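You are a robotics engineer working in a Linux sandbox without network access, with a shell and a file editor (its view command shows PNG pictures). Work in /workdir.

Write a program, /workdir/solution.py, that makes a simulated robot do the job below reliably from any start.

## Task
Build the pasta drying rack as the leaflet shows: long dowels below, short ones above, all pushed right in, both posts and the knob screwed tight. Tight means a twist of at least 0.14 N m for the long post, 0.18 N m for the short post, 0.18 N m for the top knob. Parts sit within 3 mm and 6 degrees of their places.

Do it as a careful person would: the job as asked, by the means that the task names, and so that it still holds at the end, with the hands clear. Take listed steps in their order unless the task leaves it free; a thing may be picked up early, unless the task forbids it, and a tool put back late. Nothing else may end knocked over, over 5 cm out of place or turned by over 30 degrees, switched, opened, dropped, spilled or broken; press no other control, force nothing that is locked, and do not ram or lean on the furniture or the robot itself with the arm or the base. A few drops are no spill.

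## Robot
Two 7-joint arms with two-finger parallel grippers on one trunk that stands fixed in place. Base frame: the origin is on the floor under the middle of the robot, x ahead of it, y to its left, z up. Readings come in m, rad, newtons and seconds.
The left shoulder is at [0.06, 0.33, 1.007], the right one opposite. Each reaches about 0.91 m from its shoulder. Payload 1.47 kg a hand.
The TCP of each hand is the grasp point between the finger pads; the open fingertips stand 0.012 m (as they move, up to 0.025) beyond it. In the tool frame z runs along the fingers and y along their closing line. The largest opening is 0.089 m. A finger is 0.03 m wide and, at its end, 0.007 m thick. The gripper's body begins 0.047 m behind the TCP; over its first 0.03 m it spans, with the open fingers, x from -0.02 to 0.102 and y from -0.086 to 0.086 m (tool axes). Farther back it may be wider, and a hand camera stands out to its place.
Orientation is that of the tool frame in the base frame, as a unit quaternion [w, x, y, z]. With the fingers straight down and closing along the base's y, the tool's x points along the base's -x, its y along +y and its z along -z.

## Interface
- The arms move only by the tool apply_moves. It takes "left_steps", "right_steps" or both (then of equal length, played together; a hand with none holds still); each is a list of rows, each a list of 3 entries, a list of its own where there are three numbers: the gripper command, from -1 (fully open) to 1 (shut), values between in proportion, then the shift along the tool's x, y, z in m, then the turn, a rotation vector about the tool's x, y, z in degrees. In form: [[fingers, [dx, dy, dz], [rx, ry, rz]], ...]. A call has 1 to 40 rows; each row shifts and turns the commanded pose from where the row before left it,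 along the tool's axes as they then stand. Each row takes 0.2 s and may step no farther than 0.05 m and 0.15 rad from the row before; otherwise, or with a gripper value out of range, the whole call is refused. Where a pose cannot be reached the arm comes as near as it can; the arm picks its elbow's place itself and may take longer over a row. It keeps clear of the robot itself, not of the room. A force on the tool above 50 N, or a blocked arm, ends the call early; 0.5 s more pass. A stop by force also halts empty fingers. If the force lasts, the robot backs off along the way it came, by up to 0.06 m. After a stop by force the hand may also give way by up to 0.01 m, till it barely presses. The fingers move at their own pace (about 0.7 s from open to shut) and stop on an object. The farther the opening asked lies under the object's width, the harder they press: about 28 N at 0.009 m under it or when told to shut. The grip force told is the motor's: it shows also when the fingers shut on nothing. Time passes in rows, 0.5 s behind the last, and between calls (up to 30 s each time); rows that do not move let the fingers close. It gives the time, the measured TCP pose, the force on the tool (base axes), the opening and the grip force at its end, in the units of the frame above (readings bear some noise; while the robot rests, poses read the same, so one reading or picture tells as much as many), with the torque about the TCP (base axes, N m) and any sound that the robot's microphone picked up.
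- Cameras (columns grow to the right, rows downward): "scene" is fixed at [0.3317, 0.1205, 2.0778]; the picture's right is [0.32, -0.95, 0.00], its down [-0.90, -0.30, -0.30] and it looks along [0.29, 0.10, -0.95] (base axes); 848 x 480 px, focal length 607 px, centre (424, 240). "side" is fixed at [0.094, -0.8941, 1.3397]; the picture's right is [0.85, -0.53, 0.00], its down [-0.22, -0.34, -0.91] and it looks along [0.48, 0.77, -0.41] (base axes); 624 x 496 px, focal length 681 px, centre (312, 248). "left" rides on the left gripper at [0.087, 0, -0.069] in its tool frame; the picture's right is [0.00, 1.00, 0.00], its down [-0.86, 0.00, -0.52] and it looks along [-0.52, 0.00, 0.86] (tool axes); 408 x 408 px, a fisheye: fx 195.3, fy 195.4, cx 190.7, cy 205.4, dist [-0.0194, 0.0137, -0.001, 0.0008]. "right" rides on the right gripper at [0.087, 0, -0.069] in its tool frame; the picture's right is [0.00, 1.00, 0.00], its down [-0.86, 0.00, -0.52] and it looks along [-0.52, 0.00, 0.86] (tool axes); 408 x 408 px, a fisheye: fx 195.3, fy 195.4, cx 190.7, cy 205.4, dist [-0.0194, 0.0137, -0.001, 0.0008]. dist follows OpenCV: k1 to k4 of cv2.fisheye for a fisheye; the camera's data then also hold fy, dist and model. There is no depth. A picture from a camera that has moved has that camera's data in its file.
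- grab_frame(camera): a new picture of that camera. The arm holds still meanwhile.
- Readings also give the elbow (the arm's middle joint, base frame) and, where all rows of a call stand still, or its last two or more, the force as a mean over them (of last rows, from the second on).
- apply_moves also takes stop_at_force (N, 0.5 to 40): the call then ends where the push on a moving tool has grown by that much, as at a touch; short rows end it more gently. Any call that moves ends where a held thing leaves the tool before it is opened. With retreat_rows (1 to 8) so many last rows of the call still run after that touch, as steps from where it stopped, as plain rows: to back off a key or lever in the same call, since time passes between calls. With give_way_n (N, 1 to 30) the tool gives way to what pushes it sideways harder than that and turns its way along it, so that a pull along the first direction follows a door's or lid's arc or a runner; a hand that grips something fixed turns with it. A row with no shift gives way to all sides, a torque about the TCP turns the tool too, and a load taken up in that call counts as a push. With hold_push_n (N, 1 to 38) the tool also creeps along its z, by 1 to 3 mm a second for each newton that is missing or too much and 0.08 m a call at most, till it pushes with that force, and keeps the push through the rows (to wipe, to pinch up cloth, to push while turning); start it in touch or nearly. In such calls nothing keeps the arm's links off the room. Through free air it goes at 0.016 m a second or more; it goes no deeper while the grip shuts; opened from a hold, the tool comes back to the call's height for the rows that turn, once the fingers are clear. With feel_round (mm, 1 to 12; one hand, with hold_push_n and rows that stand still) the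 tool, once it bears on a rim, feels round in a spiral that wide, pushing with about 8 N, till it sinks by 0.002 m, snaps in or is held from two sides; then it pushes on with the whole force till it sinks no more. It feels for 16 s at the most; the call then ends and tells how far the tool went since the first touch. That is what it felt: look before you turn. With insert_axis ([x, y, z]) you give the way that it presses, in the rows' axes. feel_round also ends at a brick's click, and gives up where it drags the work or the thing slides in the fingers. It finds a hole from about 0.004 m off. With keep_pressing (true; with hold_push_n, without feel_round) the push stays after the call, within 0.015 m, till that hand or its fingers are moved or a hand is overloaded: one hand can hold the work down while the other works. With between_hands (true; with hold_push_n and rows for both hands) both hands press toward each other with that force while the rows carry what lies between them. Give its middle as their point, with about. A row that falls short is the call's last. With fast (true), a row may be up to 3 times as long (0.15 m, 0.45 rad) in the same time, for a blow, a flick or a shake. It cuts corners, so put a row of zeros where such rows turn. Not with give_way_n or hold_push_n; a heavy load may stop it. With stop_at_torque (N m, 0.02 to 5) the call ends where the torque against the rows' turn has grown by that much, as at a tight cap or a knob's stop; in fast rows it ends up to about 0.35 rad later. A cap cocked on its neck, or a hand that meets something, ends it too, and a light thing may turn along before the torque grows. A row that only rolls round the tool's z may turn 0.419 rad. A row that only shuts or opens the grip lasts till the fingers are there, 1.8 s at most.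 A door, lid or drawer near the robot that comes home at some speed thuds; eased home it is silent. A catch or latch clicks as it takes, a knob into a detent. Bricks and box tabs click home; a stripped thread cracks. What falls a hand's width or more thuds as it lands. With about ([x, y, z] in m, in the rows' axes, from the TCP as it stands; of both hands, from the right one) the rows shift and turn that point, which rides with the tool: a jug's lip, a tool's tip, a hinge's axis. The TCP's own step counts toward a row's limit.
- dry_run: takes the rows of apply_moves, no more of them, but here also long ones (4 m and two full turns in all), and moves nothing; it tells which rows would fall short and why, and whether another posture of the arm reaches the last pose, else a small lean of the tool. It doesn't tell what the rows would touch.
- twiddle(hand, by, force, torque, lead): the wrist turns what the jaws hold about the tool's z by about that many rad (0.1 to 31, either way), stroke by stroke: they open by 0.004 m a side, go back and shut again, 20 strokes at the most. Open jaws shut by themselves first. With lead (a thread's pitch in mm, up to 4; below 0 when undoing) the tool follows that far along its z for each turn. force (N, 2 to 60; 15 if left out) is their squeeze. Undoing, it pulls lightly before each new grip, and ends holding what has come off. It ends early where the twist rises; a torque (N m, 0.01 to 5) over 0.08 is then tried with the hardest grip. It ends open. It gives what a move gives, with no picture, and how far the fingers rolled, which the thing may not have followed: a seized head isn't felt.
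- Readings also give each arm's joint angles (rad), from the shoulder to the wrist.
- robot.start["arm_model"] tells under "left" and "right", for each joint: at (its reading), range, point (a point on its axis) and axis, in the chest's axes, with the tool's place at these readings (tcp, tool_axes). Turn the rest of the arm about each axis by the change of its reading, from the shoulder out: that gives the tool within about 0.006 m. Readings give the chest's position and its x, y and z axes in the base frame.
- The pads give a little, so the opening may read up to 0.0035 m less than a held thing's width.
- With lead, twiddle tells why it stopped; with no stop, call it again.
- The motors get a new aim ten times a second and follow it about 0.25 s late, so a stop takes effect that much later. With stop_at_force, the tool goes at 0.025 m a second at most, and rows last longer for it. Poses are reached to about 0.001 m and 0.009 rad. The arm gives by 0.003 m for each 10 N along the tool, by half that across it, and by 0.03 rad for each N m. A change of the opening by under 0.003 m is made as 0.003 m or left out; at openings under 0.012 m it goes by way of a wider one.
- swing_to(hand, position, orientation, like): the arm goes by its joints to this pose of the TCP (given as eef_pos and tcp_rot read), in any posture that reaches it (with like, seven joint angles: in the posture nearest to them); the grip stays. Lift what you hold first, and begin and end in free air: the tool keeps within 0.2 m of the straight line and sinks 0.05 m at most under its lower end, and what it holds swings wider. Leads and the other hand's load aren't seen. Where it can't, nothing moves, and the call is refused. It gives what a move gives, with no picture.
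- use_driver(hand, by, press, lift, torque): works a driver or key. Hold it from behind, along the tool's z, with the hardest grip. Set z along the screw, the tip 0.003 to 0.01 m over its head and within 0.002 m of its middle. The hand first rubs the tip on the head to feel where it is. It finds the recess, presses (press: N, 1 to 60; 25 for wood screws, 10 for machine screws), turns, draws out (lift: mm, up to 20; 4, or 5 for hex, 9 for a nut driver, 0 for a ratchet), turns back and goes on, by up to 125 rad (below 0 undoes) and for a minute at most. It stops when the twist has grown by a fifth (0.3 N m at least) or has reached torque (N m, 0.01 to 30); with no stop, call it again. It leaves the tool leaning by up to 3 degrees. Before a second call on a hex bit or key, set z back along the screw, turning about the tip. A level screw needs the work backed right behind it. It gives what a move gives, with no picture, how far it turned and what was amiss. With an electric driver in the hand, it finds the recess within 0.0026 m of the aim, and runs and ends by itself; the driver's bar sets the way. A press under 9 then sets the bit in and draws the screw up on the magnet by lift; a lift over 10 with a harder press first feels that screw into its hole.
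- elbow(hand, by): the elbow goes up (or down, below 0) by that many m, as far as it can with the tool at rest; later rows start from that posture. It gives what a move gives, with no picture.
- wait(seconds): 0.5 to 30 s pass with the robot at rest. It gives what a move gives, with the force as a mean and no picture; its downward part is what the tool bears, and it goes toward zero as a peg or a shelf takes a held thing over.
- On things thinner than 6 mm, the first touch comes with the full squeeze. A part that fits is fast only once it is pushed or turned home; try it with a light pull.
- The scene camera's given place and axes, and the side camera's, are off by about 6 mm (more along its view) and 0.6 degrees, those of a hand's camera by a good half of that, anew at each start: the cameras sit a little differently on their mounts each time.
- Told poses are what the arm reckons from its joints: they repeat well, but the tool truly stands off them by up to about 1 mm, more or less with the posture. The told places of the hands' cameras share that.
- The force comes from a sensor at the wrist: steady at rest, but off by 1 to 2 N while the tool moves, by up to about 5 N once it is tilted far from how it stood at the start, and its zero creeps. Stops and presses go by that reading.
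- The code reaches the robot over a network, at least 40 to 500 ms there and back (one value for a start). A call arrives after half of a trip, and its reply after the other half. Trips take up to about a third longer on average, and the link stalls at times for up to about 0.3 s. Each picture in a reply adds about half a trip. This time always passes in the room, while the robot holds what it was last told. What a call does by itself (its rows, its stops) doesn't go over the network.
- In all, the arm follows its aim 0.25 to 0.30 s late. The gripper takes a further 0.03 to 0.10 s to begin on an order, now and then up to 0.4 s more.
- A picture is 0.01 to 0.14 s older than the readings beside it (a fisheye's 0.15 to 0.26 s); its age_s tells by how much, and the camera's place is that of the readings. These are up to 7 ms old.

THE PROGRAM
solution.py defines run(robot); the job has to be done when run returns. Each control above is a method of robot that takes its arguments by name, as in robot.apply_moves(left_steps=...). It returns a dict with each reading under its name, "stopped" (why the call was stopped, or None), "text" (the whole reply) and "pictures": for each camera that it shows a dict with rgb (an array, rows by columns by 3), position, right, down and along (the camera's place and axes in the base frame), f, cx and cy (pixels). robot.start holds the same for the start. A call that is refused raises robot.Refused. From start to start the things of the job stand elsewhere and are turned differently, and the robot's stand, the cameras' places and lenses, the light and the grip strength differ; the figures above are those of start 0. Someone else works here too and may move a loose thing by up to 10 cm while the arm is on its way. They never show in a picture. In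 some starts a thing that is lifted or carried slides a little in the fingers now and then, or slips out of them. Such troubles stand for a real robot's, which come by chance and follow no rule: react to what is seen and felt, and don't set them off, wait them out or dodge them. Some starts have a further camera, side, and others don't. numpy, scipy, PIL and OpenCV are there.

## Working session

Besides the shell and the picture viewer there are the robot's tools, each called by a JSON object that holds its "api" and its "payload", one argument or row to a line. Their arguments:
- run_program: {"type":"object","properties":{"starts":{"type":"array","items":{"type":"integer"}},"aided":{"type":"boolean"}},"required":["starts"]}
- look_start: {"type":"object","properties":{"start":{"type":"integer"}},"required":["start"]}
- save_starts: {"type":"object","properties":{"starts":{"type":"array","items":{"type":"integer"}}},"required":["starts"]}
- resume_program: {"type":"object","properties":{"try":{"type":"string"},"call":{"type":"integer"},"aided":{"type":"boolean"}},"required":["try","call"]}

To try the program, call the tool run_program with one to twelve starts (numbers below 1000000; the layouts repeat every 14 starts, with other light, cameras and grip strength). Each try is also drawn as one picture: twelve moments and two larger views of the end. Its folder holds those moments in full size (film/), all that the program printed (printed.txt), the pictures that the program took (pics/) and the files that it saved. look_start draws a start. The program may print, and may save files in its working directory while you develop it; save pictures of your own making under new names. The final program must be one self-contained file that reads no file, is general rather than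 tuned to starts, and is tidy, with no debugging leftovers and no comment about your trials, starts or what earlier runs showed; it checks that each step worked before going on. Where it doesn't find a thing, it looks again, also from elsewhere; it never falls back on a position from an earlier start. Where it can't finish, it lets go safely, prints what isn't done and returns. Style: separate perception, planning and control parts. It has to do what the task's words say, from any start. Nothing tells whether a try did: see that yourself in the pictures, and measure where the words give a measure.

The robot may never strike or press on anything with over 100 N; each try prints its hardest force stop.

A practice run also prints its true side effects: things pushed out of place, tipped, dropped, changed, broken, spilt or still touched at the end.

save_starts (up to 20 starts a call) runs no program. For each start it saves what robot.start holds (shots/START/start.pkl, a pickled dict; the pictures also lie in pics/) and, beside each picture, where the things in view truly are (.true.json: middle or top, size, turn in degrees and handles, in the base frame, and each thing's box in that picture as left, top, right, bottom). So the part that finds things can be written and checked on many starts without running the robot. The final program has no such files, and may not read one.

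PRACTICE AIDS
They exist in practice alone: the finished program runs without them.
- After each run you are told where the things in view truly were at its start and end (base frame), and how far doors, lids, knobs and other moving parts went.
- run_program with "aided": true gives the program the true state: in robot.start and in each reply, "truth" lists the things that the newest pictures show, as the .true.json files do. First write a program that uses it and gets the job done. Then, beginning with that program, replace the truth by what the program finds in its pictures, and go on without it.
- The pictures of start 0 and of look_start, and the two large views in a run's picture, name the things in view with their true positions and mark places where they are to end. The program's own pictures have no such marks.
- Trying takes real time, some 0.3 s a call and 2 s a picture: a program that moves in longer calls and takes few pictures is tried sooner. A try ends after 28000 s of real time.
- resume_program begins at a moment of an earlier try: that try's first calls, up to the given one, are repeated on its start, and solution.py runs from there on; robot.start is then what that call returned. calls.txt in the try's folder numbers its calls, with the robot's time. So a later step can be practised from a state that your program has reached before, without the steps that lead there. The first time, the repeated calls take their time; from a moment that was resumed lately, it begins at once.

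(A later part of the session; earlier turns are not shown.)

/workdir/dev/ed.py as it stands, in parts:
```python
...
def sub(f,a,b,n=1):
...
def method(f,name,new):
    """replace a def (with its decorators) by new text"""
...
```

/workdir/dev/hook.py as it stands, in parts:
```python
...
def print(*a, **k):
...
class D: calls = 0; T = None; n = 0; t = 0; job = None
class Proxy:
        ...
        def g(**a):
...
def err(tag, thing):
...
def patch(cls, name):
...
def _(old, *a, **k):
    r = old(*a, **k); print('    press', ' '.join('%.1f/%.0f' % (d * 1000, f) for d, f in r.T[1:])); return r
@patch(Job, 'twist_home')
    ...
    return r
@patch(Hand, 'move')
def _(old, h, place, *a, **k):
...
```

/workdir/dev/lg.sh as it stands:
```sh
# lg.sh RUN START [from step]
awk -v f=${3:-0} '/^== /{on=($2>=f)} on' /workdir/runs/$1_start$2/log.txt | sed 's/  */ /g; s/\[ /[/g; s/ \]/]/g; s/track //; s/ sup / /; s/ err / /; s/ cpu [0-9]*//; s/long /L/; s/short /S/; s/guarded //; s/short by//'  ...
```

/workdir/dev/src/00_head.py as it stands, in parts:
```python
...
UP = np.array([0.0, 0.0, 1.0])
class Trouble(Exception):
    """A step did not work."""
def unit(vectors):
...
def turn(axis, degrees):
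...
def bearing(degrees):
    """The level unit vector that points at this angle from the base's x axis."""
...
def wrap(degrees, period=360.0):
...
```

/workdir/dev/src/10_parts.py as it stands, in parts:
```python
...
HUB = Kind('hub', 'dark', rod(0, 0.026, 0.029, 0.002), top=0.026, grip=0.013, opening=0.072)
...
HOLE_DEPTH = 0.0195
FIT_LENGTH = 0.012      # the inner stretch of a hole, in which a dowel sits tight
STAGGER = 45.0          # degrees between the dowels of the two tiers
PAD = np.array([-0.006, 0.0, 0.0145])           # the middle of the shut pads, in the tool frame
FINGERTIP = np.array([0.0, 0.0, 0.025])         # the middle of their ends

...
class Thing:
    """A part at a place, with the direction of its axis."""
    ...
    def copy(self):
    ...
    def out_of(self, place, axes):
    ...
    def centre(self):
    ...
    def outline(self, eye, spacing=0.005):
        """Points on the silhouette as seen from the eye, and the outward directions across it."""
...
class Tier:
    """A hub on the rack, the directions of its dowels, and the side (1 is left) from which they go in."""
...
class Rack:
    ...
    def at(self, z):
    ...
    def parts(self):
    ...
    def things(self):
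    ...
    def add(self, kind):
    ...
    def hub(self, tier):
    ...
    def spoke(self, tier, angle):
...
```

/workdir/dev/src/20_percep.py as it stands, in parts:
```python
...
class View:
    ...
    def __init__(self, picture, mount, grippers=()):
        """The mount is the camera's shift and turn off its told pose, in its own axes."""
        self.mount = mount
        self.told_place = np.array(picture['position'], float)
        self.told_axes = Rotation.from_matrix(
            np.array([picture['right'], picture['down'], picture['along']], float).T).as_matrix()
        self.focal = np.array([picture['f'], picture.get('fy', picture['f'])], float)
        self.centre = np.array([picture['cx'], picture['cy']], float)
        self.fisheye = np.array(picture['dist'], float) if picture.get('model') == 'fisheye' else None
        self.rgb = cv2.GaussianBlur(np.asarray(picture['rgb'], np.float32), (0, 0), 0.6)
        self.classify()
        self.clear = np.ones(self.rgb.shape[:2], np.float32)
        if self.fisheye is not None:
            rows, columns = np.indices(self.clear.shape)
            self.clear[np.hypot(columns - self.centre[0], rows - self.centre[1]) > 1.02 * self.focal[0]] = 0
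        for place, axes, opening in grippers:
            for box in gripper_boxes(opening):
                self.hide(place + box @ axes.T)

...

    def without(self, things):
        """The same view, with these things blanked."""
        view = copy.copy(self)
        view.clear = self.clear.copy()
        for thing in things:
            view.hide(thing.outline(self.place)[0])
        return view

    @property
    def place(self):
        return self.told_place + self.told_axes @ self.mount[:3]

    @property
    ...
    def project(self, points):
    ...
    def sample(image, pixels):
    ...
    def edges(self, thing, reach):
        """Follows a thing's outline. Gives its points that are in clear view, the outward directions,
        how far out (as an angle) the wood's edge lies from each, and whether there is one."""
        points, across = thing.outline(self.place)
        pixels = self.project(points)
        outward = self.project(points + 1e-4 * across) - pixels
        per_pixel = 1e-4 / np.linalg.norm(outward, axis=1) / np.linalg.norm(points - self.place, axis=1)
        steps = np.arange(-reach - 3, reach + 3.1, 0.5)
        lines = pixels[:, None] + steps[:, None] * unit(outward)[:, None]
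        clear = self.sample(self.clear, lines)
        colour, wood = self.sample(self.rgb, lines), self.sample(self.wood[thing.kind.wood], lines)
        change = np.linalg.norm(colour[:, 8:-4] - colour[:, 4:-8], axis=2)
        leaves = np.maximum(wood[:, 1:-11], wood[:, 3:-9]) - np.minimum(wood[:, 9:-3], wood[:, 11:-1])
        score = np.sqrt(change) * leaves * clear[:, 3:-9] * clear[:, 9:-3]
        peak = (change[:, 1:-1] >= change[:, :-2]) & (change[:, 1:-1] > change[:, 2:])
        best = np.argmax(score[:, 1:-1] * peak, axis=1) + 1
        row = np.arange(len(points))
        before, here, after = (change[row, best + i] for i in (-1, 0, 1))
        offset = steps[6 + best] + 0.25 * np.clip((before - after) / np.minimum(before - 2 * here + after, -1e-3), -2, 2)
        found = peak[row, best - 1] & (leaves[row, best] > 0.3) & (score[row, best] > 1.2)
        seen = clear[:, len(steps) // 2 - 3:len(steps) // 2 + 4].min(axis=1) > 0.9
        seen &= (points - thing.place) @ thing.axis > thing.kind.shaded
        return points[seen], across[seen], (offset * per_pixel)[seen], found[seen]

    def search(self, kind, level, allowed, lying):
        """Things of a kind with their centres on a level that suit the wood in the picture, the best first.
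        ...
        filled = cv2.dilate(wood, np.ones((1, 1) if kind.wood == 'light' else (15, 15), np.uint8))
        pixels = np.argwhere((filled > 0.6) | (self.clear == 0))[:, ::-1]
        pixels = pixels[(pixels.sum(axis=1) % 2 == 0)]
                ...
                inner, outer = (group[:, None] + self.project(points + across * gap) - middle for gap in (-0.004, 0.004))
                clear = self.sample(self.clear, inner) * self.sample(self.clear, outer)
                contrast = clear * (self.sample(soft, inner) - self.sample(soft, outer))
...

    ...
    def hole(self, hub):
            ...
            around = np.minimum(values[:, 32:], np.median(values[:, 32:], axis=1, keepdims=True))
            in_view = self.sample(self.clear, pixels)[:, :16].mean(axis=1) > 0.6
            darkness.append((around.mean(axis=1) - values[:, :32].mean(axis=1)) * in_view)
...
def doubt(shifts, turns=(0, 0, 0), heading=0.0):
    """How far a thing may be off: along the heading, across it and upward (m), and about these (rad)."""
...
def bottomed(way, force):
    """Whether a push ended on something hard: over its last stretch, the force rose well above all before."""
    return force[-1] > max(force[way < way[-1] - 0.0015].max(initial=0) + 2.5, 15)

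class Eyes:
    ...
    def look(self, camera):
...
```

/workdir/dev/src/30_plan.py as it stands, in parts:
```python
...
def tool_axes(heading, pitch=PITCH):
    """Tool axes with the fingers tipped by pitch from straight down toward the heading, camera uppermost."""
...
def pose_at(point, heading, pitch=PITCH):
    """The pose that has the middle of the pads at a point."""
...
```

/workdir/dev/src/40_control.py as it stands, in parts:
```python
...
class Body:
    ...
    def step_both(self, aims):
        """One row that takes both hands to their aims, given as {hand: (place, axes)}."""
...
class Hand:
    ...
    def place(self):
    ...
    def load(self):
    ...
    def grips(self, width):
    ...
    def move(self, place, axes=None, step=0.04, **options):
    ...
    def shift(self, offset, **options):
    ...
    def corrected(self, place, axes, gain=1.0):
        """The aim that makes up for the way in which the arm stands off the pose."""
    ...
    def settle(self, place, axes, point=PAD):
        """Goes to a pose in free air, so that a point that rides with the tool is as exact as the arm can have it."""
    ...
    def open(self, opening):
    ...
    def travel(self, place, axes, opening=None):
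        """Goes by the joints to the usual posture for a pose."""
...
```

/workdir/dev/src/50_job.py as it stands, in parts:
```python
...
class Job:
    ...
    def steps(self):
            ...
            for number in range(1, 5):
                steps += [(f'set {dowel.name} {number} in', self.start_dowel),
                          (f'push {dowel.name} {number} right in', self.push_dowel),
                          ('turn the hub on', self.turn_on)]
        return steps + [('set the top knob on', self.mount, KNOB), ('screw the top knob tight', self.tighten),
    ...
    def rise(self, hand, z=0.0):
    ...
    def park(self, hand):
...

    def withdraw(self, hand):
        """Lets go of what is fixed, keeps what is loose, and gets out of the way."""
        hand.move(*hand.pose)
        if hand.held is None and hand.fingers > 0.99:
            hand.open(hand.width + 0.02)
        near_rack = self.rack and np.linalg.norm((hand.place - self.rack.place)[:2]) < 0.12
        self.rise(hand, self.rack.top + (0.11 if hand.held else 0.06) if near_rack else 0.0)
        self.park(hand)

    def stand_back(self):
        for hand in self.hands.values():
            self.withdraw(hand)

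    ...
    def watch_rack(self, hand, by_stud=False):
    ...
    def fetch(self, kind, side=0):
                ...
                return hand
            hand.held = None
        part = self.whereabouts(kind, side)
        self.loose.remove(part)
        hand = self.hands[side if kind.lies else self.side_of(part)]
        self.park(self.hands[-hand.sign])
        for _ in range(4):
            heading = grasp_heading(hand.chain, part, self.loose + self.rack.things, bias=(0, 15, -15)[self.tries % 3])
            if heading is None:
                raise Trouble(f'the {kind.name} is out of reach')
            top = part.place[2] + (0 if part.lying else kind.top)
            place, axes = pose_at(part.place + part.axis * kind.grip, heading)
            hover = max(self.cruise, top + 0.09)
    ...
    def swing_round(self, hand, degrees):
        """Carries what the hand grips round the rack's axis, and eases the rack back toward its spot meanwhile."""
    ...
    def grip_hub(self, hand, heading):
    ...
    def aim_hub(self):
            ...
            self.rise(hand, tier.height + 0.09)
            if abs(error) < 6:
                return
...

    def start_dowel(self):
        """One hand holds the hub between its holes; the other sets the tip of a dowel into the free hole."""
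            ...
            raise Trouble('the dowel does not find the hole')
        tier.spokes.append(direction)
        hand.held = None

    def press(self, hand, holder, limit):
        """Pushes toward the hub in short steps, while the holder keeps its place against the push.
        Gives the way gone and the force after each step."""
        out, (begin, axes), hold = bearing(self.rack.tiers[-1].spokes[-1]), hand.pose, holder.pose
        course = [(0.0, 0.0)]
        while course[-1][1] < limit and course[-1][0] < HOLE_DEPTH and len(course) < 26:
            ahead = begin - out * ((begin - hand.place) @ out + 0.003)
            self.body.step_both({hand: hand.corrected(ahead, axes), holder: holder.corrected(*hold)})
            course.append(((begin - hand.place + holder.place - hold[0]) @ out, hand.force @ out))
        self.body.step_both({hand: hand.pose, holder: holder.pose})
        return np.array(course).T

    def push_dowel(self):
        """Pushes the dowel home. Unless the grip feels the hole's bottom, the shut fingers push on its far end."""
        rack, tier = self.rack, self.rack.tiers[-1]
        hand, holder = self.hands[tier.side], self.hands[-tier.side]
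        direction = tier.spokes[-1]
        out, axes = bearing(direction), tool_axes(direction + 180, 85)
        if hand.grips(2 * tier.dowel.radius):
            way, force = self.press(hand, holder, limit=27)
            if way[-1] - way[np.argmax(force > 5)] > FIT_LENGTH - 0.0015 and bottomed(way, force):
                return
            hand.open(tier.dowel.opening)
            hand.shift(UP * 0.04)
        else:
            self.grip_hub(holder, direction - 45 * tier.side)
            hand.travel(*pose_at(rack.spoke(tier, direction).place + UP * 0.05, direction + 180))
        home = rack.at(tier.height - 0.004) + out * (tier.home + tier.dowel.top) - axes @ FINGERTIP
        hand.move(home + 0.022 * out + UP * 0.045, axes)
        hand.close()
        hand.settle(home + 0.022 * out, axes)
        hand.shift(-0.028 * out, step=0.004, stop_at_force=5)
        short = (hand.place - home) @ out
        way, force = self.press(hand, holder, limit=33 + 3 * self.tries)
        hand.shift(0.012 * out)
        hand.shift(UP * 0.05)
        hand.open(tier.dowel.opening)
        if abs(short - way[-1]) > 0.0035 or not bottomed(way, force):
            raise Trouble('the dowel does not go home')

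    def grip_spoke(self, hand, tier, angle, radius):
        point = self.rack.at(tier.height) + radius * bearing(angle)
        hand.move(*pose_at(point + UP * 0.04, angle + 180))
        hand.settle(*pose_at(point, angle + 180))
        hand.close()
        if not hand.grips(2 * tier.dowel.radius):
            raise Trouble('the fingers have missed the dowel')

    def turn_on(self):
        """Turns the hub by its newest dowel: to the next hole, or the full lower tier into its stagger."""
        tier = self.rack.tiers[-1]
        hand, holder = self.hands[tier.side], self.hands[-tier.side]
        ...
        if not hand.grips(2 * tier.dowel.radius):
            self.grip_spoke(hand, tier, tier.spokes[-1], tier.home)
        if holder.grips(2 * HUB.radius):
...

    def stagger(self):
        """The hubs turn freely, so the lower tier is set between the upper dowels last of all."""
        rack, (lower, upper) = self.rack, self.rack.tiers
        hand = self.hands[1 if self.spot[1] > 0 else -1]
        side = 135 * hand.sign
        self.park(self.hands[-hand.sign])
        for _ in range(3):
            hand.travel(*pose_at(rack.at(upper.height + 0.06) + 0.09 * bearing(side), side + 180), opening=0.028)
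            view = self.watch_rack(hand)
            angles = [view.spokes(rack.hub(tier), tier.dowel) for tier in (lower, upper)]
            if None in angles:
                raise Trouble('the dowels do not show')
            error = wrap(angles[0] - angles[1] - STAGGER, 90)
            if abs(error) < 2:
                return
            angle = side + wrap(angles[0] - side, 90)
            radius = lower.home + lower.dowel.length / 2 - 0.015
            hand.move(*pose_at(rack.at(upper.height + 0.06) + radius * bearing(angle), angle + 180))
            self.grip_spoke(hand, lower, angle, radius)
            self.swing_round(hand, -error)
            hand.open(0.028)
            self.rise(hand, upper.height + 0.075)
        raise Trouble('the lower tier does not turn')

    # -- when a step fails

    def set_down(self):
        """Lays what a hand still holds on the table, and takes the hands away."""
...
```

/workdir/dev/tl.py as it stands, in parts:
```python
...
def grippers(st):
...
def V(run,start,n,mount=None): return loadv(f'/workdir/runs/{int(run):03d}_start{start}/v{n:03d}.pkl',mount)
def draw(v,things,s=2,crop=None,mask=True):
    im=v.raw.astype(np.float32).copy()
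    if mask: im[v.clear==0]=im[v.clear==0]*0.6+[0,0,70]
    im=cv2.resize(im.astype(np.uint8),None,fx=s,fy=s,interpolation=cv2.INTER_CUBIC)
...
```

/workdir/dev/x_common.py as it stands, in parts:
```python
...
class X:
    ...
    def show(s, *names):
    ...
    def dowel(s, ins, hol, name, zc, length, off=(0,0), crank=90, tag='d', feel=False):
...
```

```bash
cd /workdir && sh dev/lg.sh 031 13 1 900
```

```text
== 2 set the Lpost on call 100 t 0 | #1 Lpost 1.00 [-1.5 0.9 0.5]; #2 Lpost 1.00 [-1.2 0.9 0.5]; rack #3 [598 118] [-0.6 1.6]; rack #4 [598 118] [1.1 2.1]; load moved [-0.8 0.1 -0.2] #4 Lpost 0.88 [-0.9 1.4 -0.5]; l stop Sby [0.1 0.1 10.1] F [-0.8 -0.1 -0.5];
== 3 screw the Lpost tight call 134 t 180 | rack #6 [598 119] [-0.1 0.4]; stroke 285 [1 1 14] ; stroke 273 [-3 2 16] ; stroke 270 [1 0 13] ; stroke 161 [0 2 1] stop; twist 0.37 [-2.8 2.1 15.4] q7 -0.76;
== 4 slide a hub onto the Lpost call 182 t 252 | #7 hub 0.84 [-2.7 0.8 -0.1]; #8 hub 0.83 [-1.2 0.5 -0.]; rack #9 [598 120] [-0.8 0.5]; rack #10 [598 120] [0.4 0.3]; load moved [-0.1 -0.1 0.] #10 hub 0.63 [-1. 0.7 -0.1]; l stop Sby [0.8 -0. 10.5] F [0.2 0.3 -0.1];
== 5 turn a hole of that hub to the side call 220 t 303 | rack #12 [598 119] [-0.3 2.3]; hole 96.3 -0.7; #13 foot 1.00 [-0.3 1. 0.]; rack #13 [598 119] [-0.3 2.]; rack #14 [598 119] [-0.5 2.]; hole 96.1 0.1; #15 foot 0.98 [-0.6 0.8 0.]; rack #15 [598 119] [-0.6 1.8]; rack #16 [598 119] [-0.8 1.7]; hole 94.2 0.2;
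== 6 set Ldowel 1 in call 257 t 343 | #17 Ldowel 1.00 [-1.1 0.4 -0.] dyaw -0.4 slope 0.0; #18 Ldowel 0.97 [-1.6 0.1 -0.] dyaw -0.1 slope 0.0; rack #19 [598 119] [-0.5 1.8]; rack #20 [598 119] [0.6 0.6]; load moved [-0.3 0.5 -0.1] #20 Ldowel 0.91 [-0. 2.7 -0.] dyaw -0.1 slope 0.2; hole 93.9 -0.1; #21 foot 1.00 [0.1 0.7 0.]; rack #21 [598 119] [0.1 1.7]; hole 95.2 1.2; l end Sby [-0.1 1.8 -0.] F [-0.3 3.2 -0.4];
== 7 push Ldowel 1 right in call 301 t 396 | press 0.0/6 -0.3/9 0.0/12 0.2/15 0.1/18 0.5/22 0.7/25 1.2/26 6.4/25 9.3/26 12.6/25 13.0/28; l end Sby [-0.2 2.9 -0.3] F [-0.2 4.1 0.3]; press 0.2/7 0.0/9 0.1/12 0.1/16 0.1/19 0.2/23 0.3/26 0.4/30 0.5/32 4.0/33;Could not push Ldowel 1 right in: the dowel does not go home.;
== 7 push Ldowel 1 right in call 346 t 446 | #23 foot 0.93 [0.5 1.3 0.]; rack #23 [598 118] [-0.5 0.3]; press 2.5/0 6.2/0 9.0/0 11.9/0 15.2/1 18.5/0 21.0/0;Could not push Ldowel 1 right in: the dowel does not go home.;
== 7 push Ldowel 1 right in call 384 t 496 | #24 foot 0.95 [0.5 1.4 0.]; rack #24 [597 118] [0.5 0.4]; press 3.0/0 5.9/0 9.0/0 12.1/0 15.1/0 18.3/0 20.3/0;Could not push Ldowel 1 right in: the dowel does not go home.;
== 7 push Ldowel 1 right in call 421 t 545 | #25 foot 0.92 [0.4 0.3 0.]; rack #25 [597 118] [0.4 0.3]; press 2.8/0 5.9/0 8.9/0 11.0/0 14.6/-0 17.6/0 20.8/0;Could not push Ldowel 1 right in: the dowel does not go home.;Giving up. Not done: push Ldowel 1 right in; turn the hub on;calls 458 t 592.8;spot [595. 121.1 740.1];
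```

```bash
cd /workdir && python - <<'E'
exec(open('dev/tl.py').read())
ims=[]
for n in (4,5,10,11,20):
    v=V(31,13,n); h=v.job['hands'][1]; g=grippers(v.state)[0]
    th=[h['held'].out_of(g[0],g[1])] if h['held'] else []
    ims.append(draw(v,th+v.job['job']['rack'].parts[-1:],2,crop=(80,20,280,280)))
cv2.imwrite('view/m.png',np.hstack(ims)[...,::-1])
for d in sorted(glob.glob('runs/0[23]*_start*')):
    ff=[]
    for f in glob.glob(d+'/v*.pkl'):
        s=pickle.load(open(f,'rb'))['state']; ff+=[(h[0],s[h+'_finger_force']) for h in ('left','right') if s[h+'_finger_force']>5]
    if ff: print(d[5:],{k:(min(x for h,x in ff if h==k),max(x for h,x in ff if h==k)) for k in set(h for h,_ in ff)},end='; ')
E
```

```text
025_start1 {'l': (27.5, 28.4)}; 025_start10 {'l': (28.2, 28.2)}; 026_start1 {'l': (27.5, 28.2)}; 026_start10 {'l': (27.7, 27.7)}; 028_start10 {'r': (27.9, 27.9), 'l': (27.6, 28.4)}; 028_start12 {'r': (27.6, 27.6), 'l': (27.4, 28.0)}; 029_start13 {'r': (27.3, 28.3), 'l': (27.5, 28.6)}; 029_start7 {'r': (27.1, 28.1), 'l': (27.2, 28.2)}; 031_start13 {'r': (27.8, 27.8), 'l': (27.5, 28.5)}; 
```

View /workdir/view/m.png

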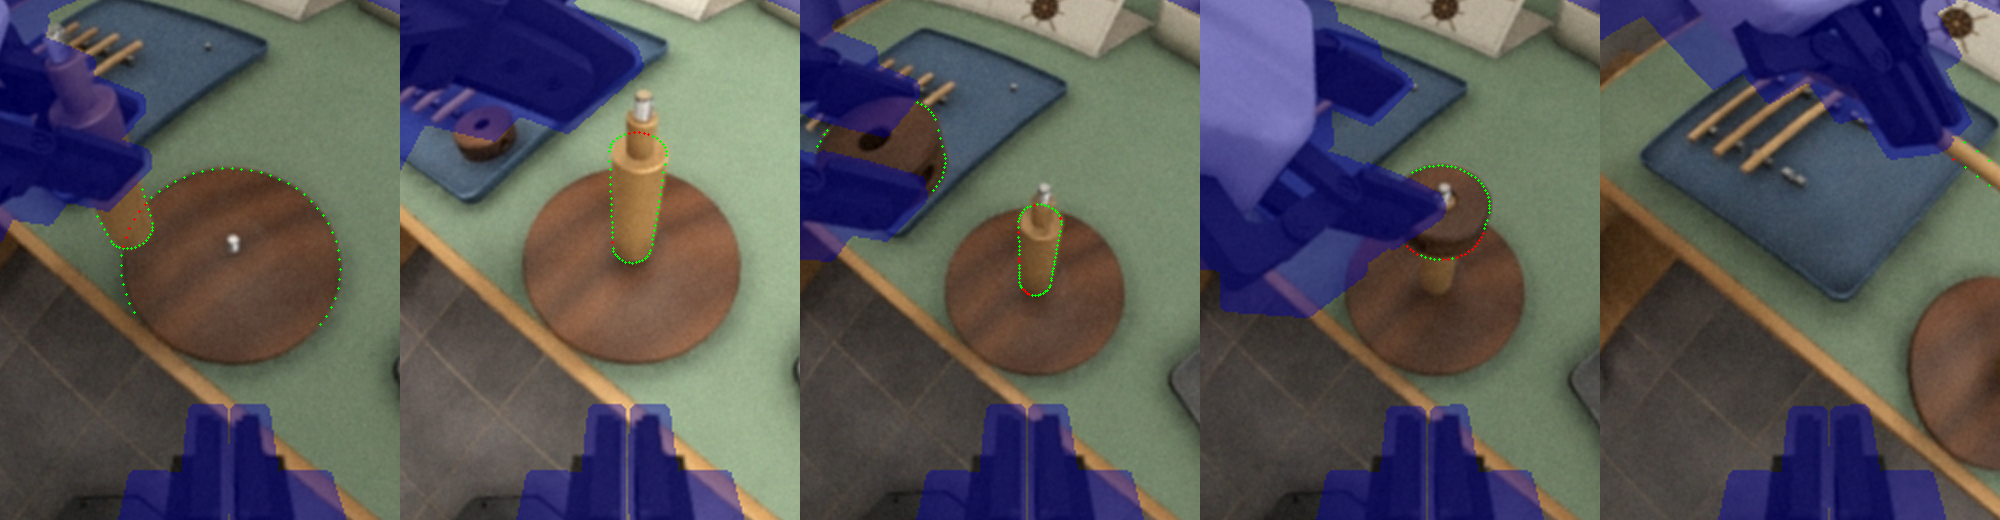

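```bash
cd /workdir && python - <<'E'
exec(open('/workdir/dev/ed.py').read())
sub('parts','FINGERTIP = np.array([0.0, 0.0, 0.025])  ','FINGERTIP = np.array([0.0, 0.0, 0.0235]) ')
sub('percep','''        self.clear = np.ones(self.rgb.shape[:2], np.float32)
        if self.fisheye is not None:
            rows, columns = np.indices(self.clear.shape)
            self.clear[np.hypot(''','''        self.free = np.full(self.rgb.shape[:2], 2, np.float32)    # how far each pixel's line of sight is free
        if self.fisheye is not None:
            rows, columns = np.indices(self.free.shape)
            self.free[np.hypot(''')
method('percep','hide','''
    def hide(self, points, in_front=True):
        """Blanks what lies behind a convex body with these points, or all that lies in line with it."""
        points = points[unit(points - self.place) @ self.axes[:, 2] > 0.25]
        if len(points) > 3:
            hull = cv2.convexHull(np.round(self.project(points)).astype(np.int32))
            covered = cv2.dilate(cv2.fillConvexPoly(np.zeros_like(self.free), hull, 1), np.ones((5, 5))) > 0
            distance = np.linalg.norm(points.mean(axis=0) - self.place) if in_front else 0
            self.free = np.where(covered, np.minimum(self.free, distance), self.free).astype(np.float32)
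''')
sub('percep','def hide(self, points, in_front=True)','def hide(self, points, only_behind=True)')
sub('percep','if in_front else 0','if only_behind else 0')
method('percep','without','''
    def without(self, things):
        """The same view, with these things blanked."""
        view = copy.copy(self)
        for thing in things:
            view.hide(thing.outline(self.place)[0], only_behind=False)
        return view

    def clear(self, pixels, points):
        """Whether points that show at these pixels are in clear view."""
        return self.sample(self.free, pixels) > np.linalg.norm(points - self.place, axis=-1)
''')
sub('percep','clear = self.sample(self.clear, lines)','clear = self.clear(lines, points[:, None])')
sub('percep',"clear[:, len(steps) // 2 - 3:len(steps) // 2 + 4].min(axis=1) > 0.9","clear[:, len(steps) // 2 - 3:len(steps) // 2 + 4].all(axis=1)")
sub('percep',"(self.clear == 0)","(self.free < 1)")
sub('percep',"self.sample(self.clear, inner) * self.sample(self.clear, outer)","self.clear(inner, points) & self.clear(outer, points)",2)
sub('percep',"self.sample(self.clear, pixels)[:, :16]","self.clear(pixels, hub.centre)[:, :16]")
method('percep','spokes','''
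    def spokes(self, centre, length, angles):
        """By how many degrees the dowels round a centre are turned against the angles, or None if they don't show."""
        turns = np.arange(-35, 35.1, 0.5)
        out = np.array([[bearing(angle + each) for angle in angles] for each in turns])[:, :, None]
        middles = centre + out * np.linspace(0.04, length, 24)[:, None]
        aside = unit(np.cross(out, middles - self.place))
        contrast = sum(weight * self.sample(self.wood['light'], self.project(middles + gap * aside))
                       for gap, weight in ((-0.003, 0.5), (0.003, 0.5), (-0.0075, -0.5), (0.0075, -0.5)))
        clear = self.clear(self.project(middles), middles)
        score = (contrast * clear).sum(axis=(1, 2)) / np.maximum(clear.sum(axis=(1, 2)), 10 * len(angles))
        best = (score > 0.8 * score.max()) & (np.abs(turns - turns[np.argmax(score)]) < 5)
        return float(turns[best].mean()) if score.max() > 0.35 else None
''')
sub('percep',"force[-1] > max(force[way < way[-1] - 0.0015].max(initial=0) + 2.5, 15)","force[-1] > max(force[way < way[-1] - 0.0015].max(initial=0) + 2, 15)")
sub('job','''                steps += [(f'set {dowel.name} {number} in', self.start_dowel),
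                          (f'push {dowel.name} {number} right in', self.push_dowel),
                          ('turn the hub on', self.turn_on)]''','''                steps += [(f'push {dowel.name} {number} in', self.fit_dowel, number), ('turn the hub on', self.turn_on)]''')
method('job','withdraw','''
    def withdraw(self, hand):
        """Lets go of what is fixed and gets out of the way. A loose part is kept, and stays over the table."""
        hand.move(*hand.pose)
        if hand.held is None and hand.fingers > 0.99:
            hand.open(hand.width + 0.02)
        near_rack = self.rack and np.linalg.norm((hand.place - self.rack.place)[:2]) < 0.12
        below = hand.place[2] - hand.load.place[2] if hand.held else 0.0
        self.rise(hand, self.rack.top + below + 0.05 if near_rack else 0.0)
        if hand.held is None:
            self.park(hand)
''')
sub('job','''        hand.held = None
        rack.add(kind)
        if dowel:
            rack.tiers.append(Tier(dowel, side, rest + HUB.middle))
        hand.shift(0.03 * (UP - bearing(heading)))
        self.rise(hand, rack.top + 0.05)
        self.eyes.look(self.hands[-hand.sign].side)
''','''        hand.held = None
        hand.shift(0.03 * UP - 0.05 * bearing(heading))
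        self.rise(hand, rest + kind.top + 0.05)
        part = Thing(kind, rack.at(rest))
        fit([part], [self.eyes.look(self.hands[-hand.sign].side)], [doubt((0.002, 0.002, 0.004))])
        if part.support < 0.5:
            raise Trouble(f'the {kind.name} has not stayed on the rack')
        rack.add(kind)
        if dowel:
            rack.tiers.append(Tier(dowel, side, rest + HUB.middle))
''')
sub('job','if abs(error) < 6:','if abs(error) < 12:')
sub('job','''    def start_dowel(self):''','''    def fit_dowel(self, number):
        if len(self.rack.tiers[-1].spokes) < number:
            self.start_dowel()
        self.push_dowel()

    def start_dowel(self):''')
sub('job','''        tier.spokes.append(direction)
''','''        tier.spokes = [direction + 90 * tier.side * behind for behind in range(len(tier.spokes), -1, -1)]
''')
method('job','press','''
    def press(self, hand, holder, limit):
        """Pushes toward the hub in short steps, while the holder keeps its place against the push.
        Gives the way gone and the force after each step."""
        out, (begin, axes), hold = bearing(self.rack.tiers[-1].spokes[-1]), hand.pose, holder.pose
        way, force = [0.0], [0.0]
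        while force[-1] < limit and way[-1] < HOLE_DEPTH and len(way) < 28:
            step = 0.004 if force[-1] < limit - 6 else 0.002
            ahead = begin - out * ((begin - hand.place) @ out + step)
            self.body.step_both({hand: hand.corrected(ahead, axes), holder: holder.corrected(*hold)})
            way.append((begin - hand.place + holder.place - hold[0]) @ out)
            force.append(hand.force @ out)
        self.body.step_both({hand: hand.pose, holder: holder.pose})
        return np.array(way), np.array(force)
''')
method('job','push_dowel','''
    def push_dowel(self):
        """Pushes the dowel home. Unless the grip feels the hole's bottom, the shut fingers push on its far end."""
        rack, tier = self.rack, self.rack.tiers[-1]
        hand, holder = self.hands[tier.side], self.hands[-tier.side]
        if hand.grips(2 * tier.dowel.radius):
            way, force = self.press(hand, holder, limit=28)
            if way[-1] - way[np.argmax(force > 5)] > FIT_LENGTH - 0.0015 and bottomed(way, force):
                return
            hand.open(tier.dowel.opening)
            hand.shift(UP * 0.05)
        if not holder.grips(2 * HUB.radius):
            self.grip_hub(holder, self.find_spoke(hand) - 45 * tier.side)
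        direction = self.find_spoke(hand)
        out, axes = bearing(direction), tool_axes(direction + 180, 85)
        home = rack.at(tier.height - 0.004) + out * (tier.home + tier.dowel.top) - axes @ FINGERTIP
        hand.travel(home + 0.022 * out + UP * 0.05, axes, opening=0.0)
        hand.settle(home + 0.022 * out, axes)
        hand.shift(-0.028 * out, step=0.004, stop_at_force=5)
        short = (hand.place - home) @ out
        way, force = self.press(hand, holder, limit=28 + 3 * self.tries)
        hand.shift(0.012 * out)
        hand.shift(UP * 0.055)
        if abs(short - way[-1]) > 0.0035 or not bottomed(way, force):
            raise Trouble('the dowel does not go home')

    def find_spoke(self, hand):
        """Looks down on the newest dowel, and gives its direction."""
        rack, tier = self.rack, self.rack.tiers[-1]
        angle = tier.spokes[-1]
        hand.travel(*pose_at(rack.at(tier.height + 0.05) + 0.12 * bearing(angle), angle + 180), tier.dowel.opening)
        others = [rack.spoke(other, each) for other in rack.tiers[:-1] for each in other.spokes]
        turned = self.watch_rack(hand).without(others).spokes(rack.at(tier.height), tier.dowel.length, [angle])
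        if turned is None:
            tier.spokes.pop()
            raise Trouble('the dowel is not in the hub')
        tier.turn(turned)
        return tier.spokes[-1]
''')
sub('job','self.grip_spoke(hand, tier, tier.spokes[-1], tier.home)','self.grip_spoke(hand, tier, self.find_spoke(hand), tier.home)')
method('job','stagger','''
    def stagger(self):
        """The hubs turn freely, so the lower tier is set between the upper dowels last of all."""
        rack, (lower, upper) = self.rack, self.rack.tiers
        hand = self.hands[1 if self.spot[1] > 0 else -1]
        self.park(self.hands[-hand.sign])
        for _ in range(4):
            angle = min(lower.spokes, key=lambda each: abs(wrap(each - 135 * hand.sign)))
            hand.travel(*pose_at(rack.at(upper.height + 0.06) + 0.09 * bearing(angle), angle + 180), opening=0.028)
            view = self.watch_rack(hand)
            for tier in (upper, lower):
                turned = view.spokes(rack.at(tier.height), tier.dowel.length, tier.spokes)
                if turned is None:
                    raise Trouble(f'the {tier.dowel.name}s do not show')
                tier.turn(turned)
                view = view.without(rack.spoke(tier, each) for each in tier.spokes)
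            error = wrap(lower.spokes[0] - upper.spokes[0] - STAGGER, 90)
            if abs(error) < 2:
                return
            angle, radius = angle + turned, lower.home + lower.dowel.top - 0.015
            hand.move(*pose_at(rack.at(upper.height + 0.06) + radius * bearing(angle), angle + 180))
            self.grip_spoke(hand, lower, angle, radius)
            lower.turn(self.swing_round(hand, -error))
            hand.open(0.028)
            self.rise(hand, upper.height + 0.075)
        raise Trouble('the lower tier does not turn')
''')
sub('hook',"for d, f in r.T[1:]","for d, f in np.array(r).T[1:]")
sub('hook',"""@patch(Hand, 'move')""","""@patch(View, 'spokes')
def _(old, v, centre, length, angles):
    r = old(v, centre, length, angles); T = [t for t in D.T or [] if 'dowel' in t['name'] and abs(t['centre'][2] - centre[2]) < 0.02]
    print('    spokes', r and round(r, 1), T and r is not None and 'err %.1f' % wrap(angles[0] + r - np.mean([angles[0] + wrap(t['yaw'] - angles[0], 90) for t in T]), 90)); return r
_fit = fit
def fit(things, *a, **k):
    r = _fit(things, *a, **k)
    if sys._getframe(1).f_code.co_name == 'mount': err('on', things[0])
    return r
@patch(Hand, 'move')""")
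E
sed -i 's/v.clear==0/v.free<1/g' dev/tl.py; python dev/mk.py dev
```

```text
(no output)
```

{"api": "run_program", "payload": {
  "starts": [7,12],
  "aided": true
}}

```text
start 7: the program ran to its end; ended at 1129 s after 697 calls; force stops 0; side effects: pr short0 is still touched; pr short post is still touched; picture: runs/032_start7/film.png
truly, at the start (base frame, m): drying rack foot middle [0.677, 0.011, 0.757], turned 163.0 degrees; hub middle [0.649, 0.206, 0.758], turned -90.0 degrees; long dowel middle [0.709, 0.271, 0.761], turned -90.0 degrees; long dowel middle [0.709, 0.311, 0.761], turned -90.0 degrees; long dowel middle [0.71, 0.351, 0.761], turned -90.0 degrees; long dowel middle [0.71, 0.391, 0.761], turned -90.0 degrees; hub middle [0.67, -0.188, 0.758], turned -100.0 degrees; short dowel middle [0.718, -0.263, 0.761], turned -100.0 degrees; short dowel middle [0.711, -0.302, 0.761], turned -100.0 degrees; short dowel middle [0.705, -0.342, 0.761], turned -100.0 degrees; short dowel middle [0.698, -0.381, 0.761], turned -100.0 degrees; long post middle [0.834, 0.211, 0.816], turned -90.0 degrees; short post middle [0.852, -0.225, 0.795], turned -100.0 degrees; top knob middle [0.763, -0.21, 0.763], turned -100.0 degrees; juice glass middle [0.6, 0.8, 0.945], turned -90.0 degrees
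truly, at the end (base frame, m): drying rack foot middle [0.606, 0.008, 0.757], turned 173.0 degrees; hub middle [0.606, 0.008, 0.88], turned 135.0 degrees; long dowel middle [0.666, 0.072, 0.878], turned 137.0 degrees; long dowel middle [0.669, -0.054, 0.88], turned 46.0 degrees; long dowel middle [0.546, -0.056, 0.878], turned -43.0 degrees; long dowel middle [0.543, 0.069, 0.878], turned -134.0 degrees; hub middle [0.606, 0.008, 0.968], turned -2.0 degrees; short dowel middle [0.65, -0.191, 1.084], turned 9.0 degrees; short dowel middle [0.711, -0.302, 0.761], turned -100.0 degrees; short dowel middle [0.705, -0.342, 0.761], turned -100.0 degrees; short dowel middle [0.698, -0.381, 0.761], turned -100.0 degrees; long post middle [0.606, 0.008, 0.834], turned -112.0 degrees; short post middle [0.606, 0.008, 0.943], turned -61.0 degrees; top knob middle [0.763, -0.21, 0.763], turned -100.0 degrees; grey rack tray middle [0.739, -0.292, 0.749], turned -100.0 degrees; juice glass middle [0.6, 0.8, 0.945], turned -90.0 degrees
Could not push short dowel 1 in: the right arm was stopped on its way: stopped (right hand): the arm was blocked (hand on something outside); the commanded pose
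Could not push short dowel 1 in: the right arm was stopped on its way: stopped (right hand): the arm was blocked (hand on something outside); the commanded pose
Could not push short dowel 1 in: the right arm was stopped on its way: stopped (right hand): the arm was blocked (hand on something outside); the commanded pose
Could not push short dowel 1 in: the right arm was stopped on its way: stopped (right hand): the arm was blocked (hand on something outside); the commanded pose
Giving up. Not done: push short dowel 1 in; turn the hub on; push short dowel 2 in; turn the hub on; push short dowel 3 in; turn the hub on; push short dowel 4 
calls 690 t 1128.6

start 12: the program ran to its end; ended at 334 s after 257 calls; force stops 0; side effects: pr long0 is still touched; pr foot is still touched; picture: runs/032_start12/film.png
truly, at the start (base frame, m): drying rack foot middle [0.72, 0.155, 0.757], turned -176.0 degrees; hub middle [0.606, 0.361, 0.758], turned -98.0 degrees; long dowel middle [0.674, 0.417, 0.761], turned -98.0 degrees; long dowel middle [0.68, 0.457, 0.761], turned -98.0 degrees; long dowel middle [0.685, 0.496, 0.761], turned -98.0 degrees; long dowel middle [0.691, 0.536, 0.761], turned -98.0 degrees; hub middle [0.61, -0.055, 0.758], turned -90.0 degrees; short dowel middle [0.67, -0.12, 0.761], turned -90.0 degrees; short dowel middle [0.67, -0.16, 0.761], turned -90.0 degrees; short dowel middle [0.67, -0.2, 0.761], turned -90.0 degrees; short dowel middle [0.67, -0.24, 0.761], turned -90.0 degrees; long post middle [0.79, 0.34, 0.816], turned -98.0 degrees; short post middle [0.795, -0.06, 0.795], turned -90.0 degrees; top knob middle [0.705, -0.06, 0.763], turned -90.0 degrees; grey rack tray middle [0.695, -0.145, 0.749],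 turned -90.0 degrees
truly, at the end (base frame, m): drying rack foot middle [0.553, 0.151, 0.757], turned 177.0 degrees; hub middle [0.553, 0.151, 0.88], turned 165.0 degrees; long dowel middle [0.605, 0.313, 0.968], turned -173.0 degrees; long dowel middle [0.679, 0.456, 0.761], turned -98.0 degrees; long dowel middle [0.685, 0.495, 0.761], turned -98.0 degrees; long dowel middle [0.691, 0.535, 0.761], turned -98.0 degrees; hub middle [0.61, -0.055, 0.758], turned -90.0 degrees; short dowel middle [0.67, -0.12, 0.761], turned -90.0 degrees; short dowel middle [0.67, -0.16, 0.761], turned -90.0 degrees; short dowel middle [0.67, -0.2, 0.761], turned -90.0 degrees; short dowel middle [0.67, -0.24, 0.761], turned -90.0 degrees; long post middle [0.553, 0.151, 0.834], turned -146.0 degrees; short post middle [0.795, -0.06, 0.795], turned -90.0 degrees; top knob middle [0.705, -0.06, 0.763], turned -90.0 degrees; blue rack tray middle [0.702, 0.437, 0.749], turned -98.0 degrees
Could not push long dowel 1 in: the left arm was stopped on its way: stopped (left hand): the arm was blocked (hand on something outside); the commanded pose is
Could not push long dowel 1 in: the left arm was stopped on its way: stopped (left hand): the arm was blocked (hand on something outside); the commanded pose is
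Could not push long dowel 1 in: the left arm was stopped on its way: stopped (left hand): the arm was blocked; the commanded pose is now the measured one.
Could not push long dowel 1 in: the left arm was stopped on its way: stopped (left hand): the arm was blocked (hand on something outside); the commanded pose is
Giving up. Not done: push long dowel 1 in; turn the hub on; push long dowel 2 in; turn the hub on; push long dowel 3 in; turn the hub on; push long dowel 4 in; 
calls 255 t 333.6
```

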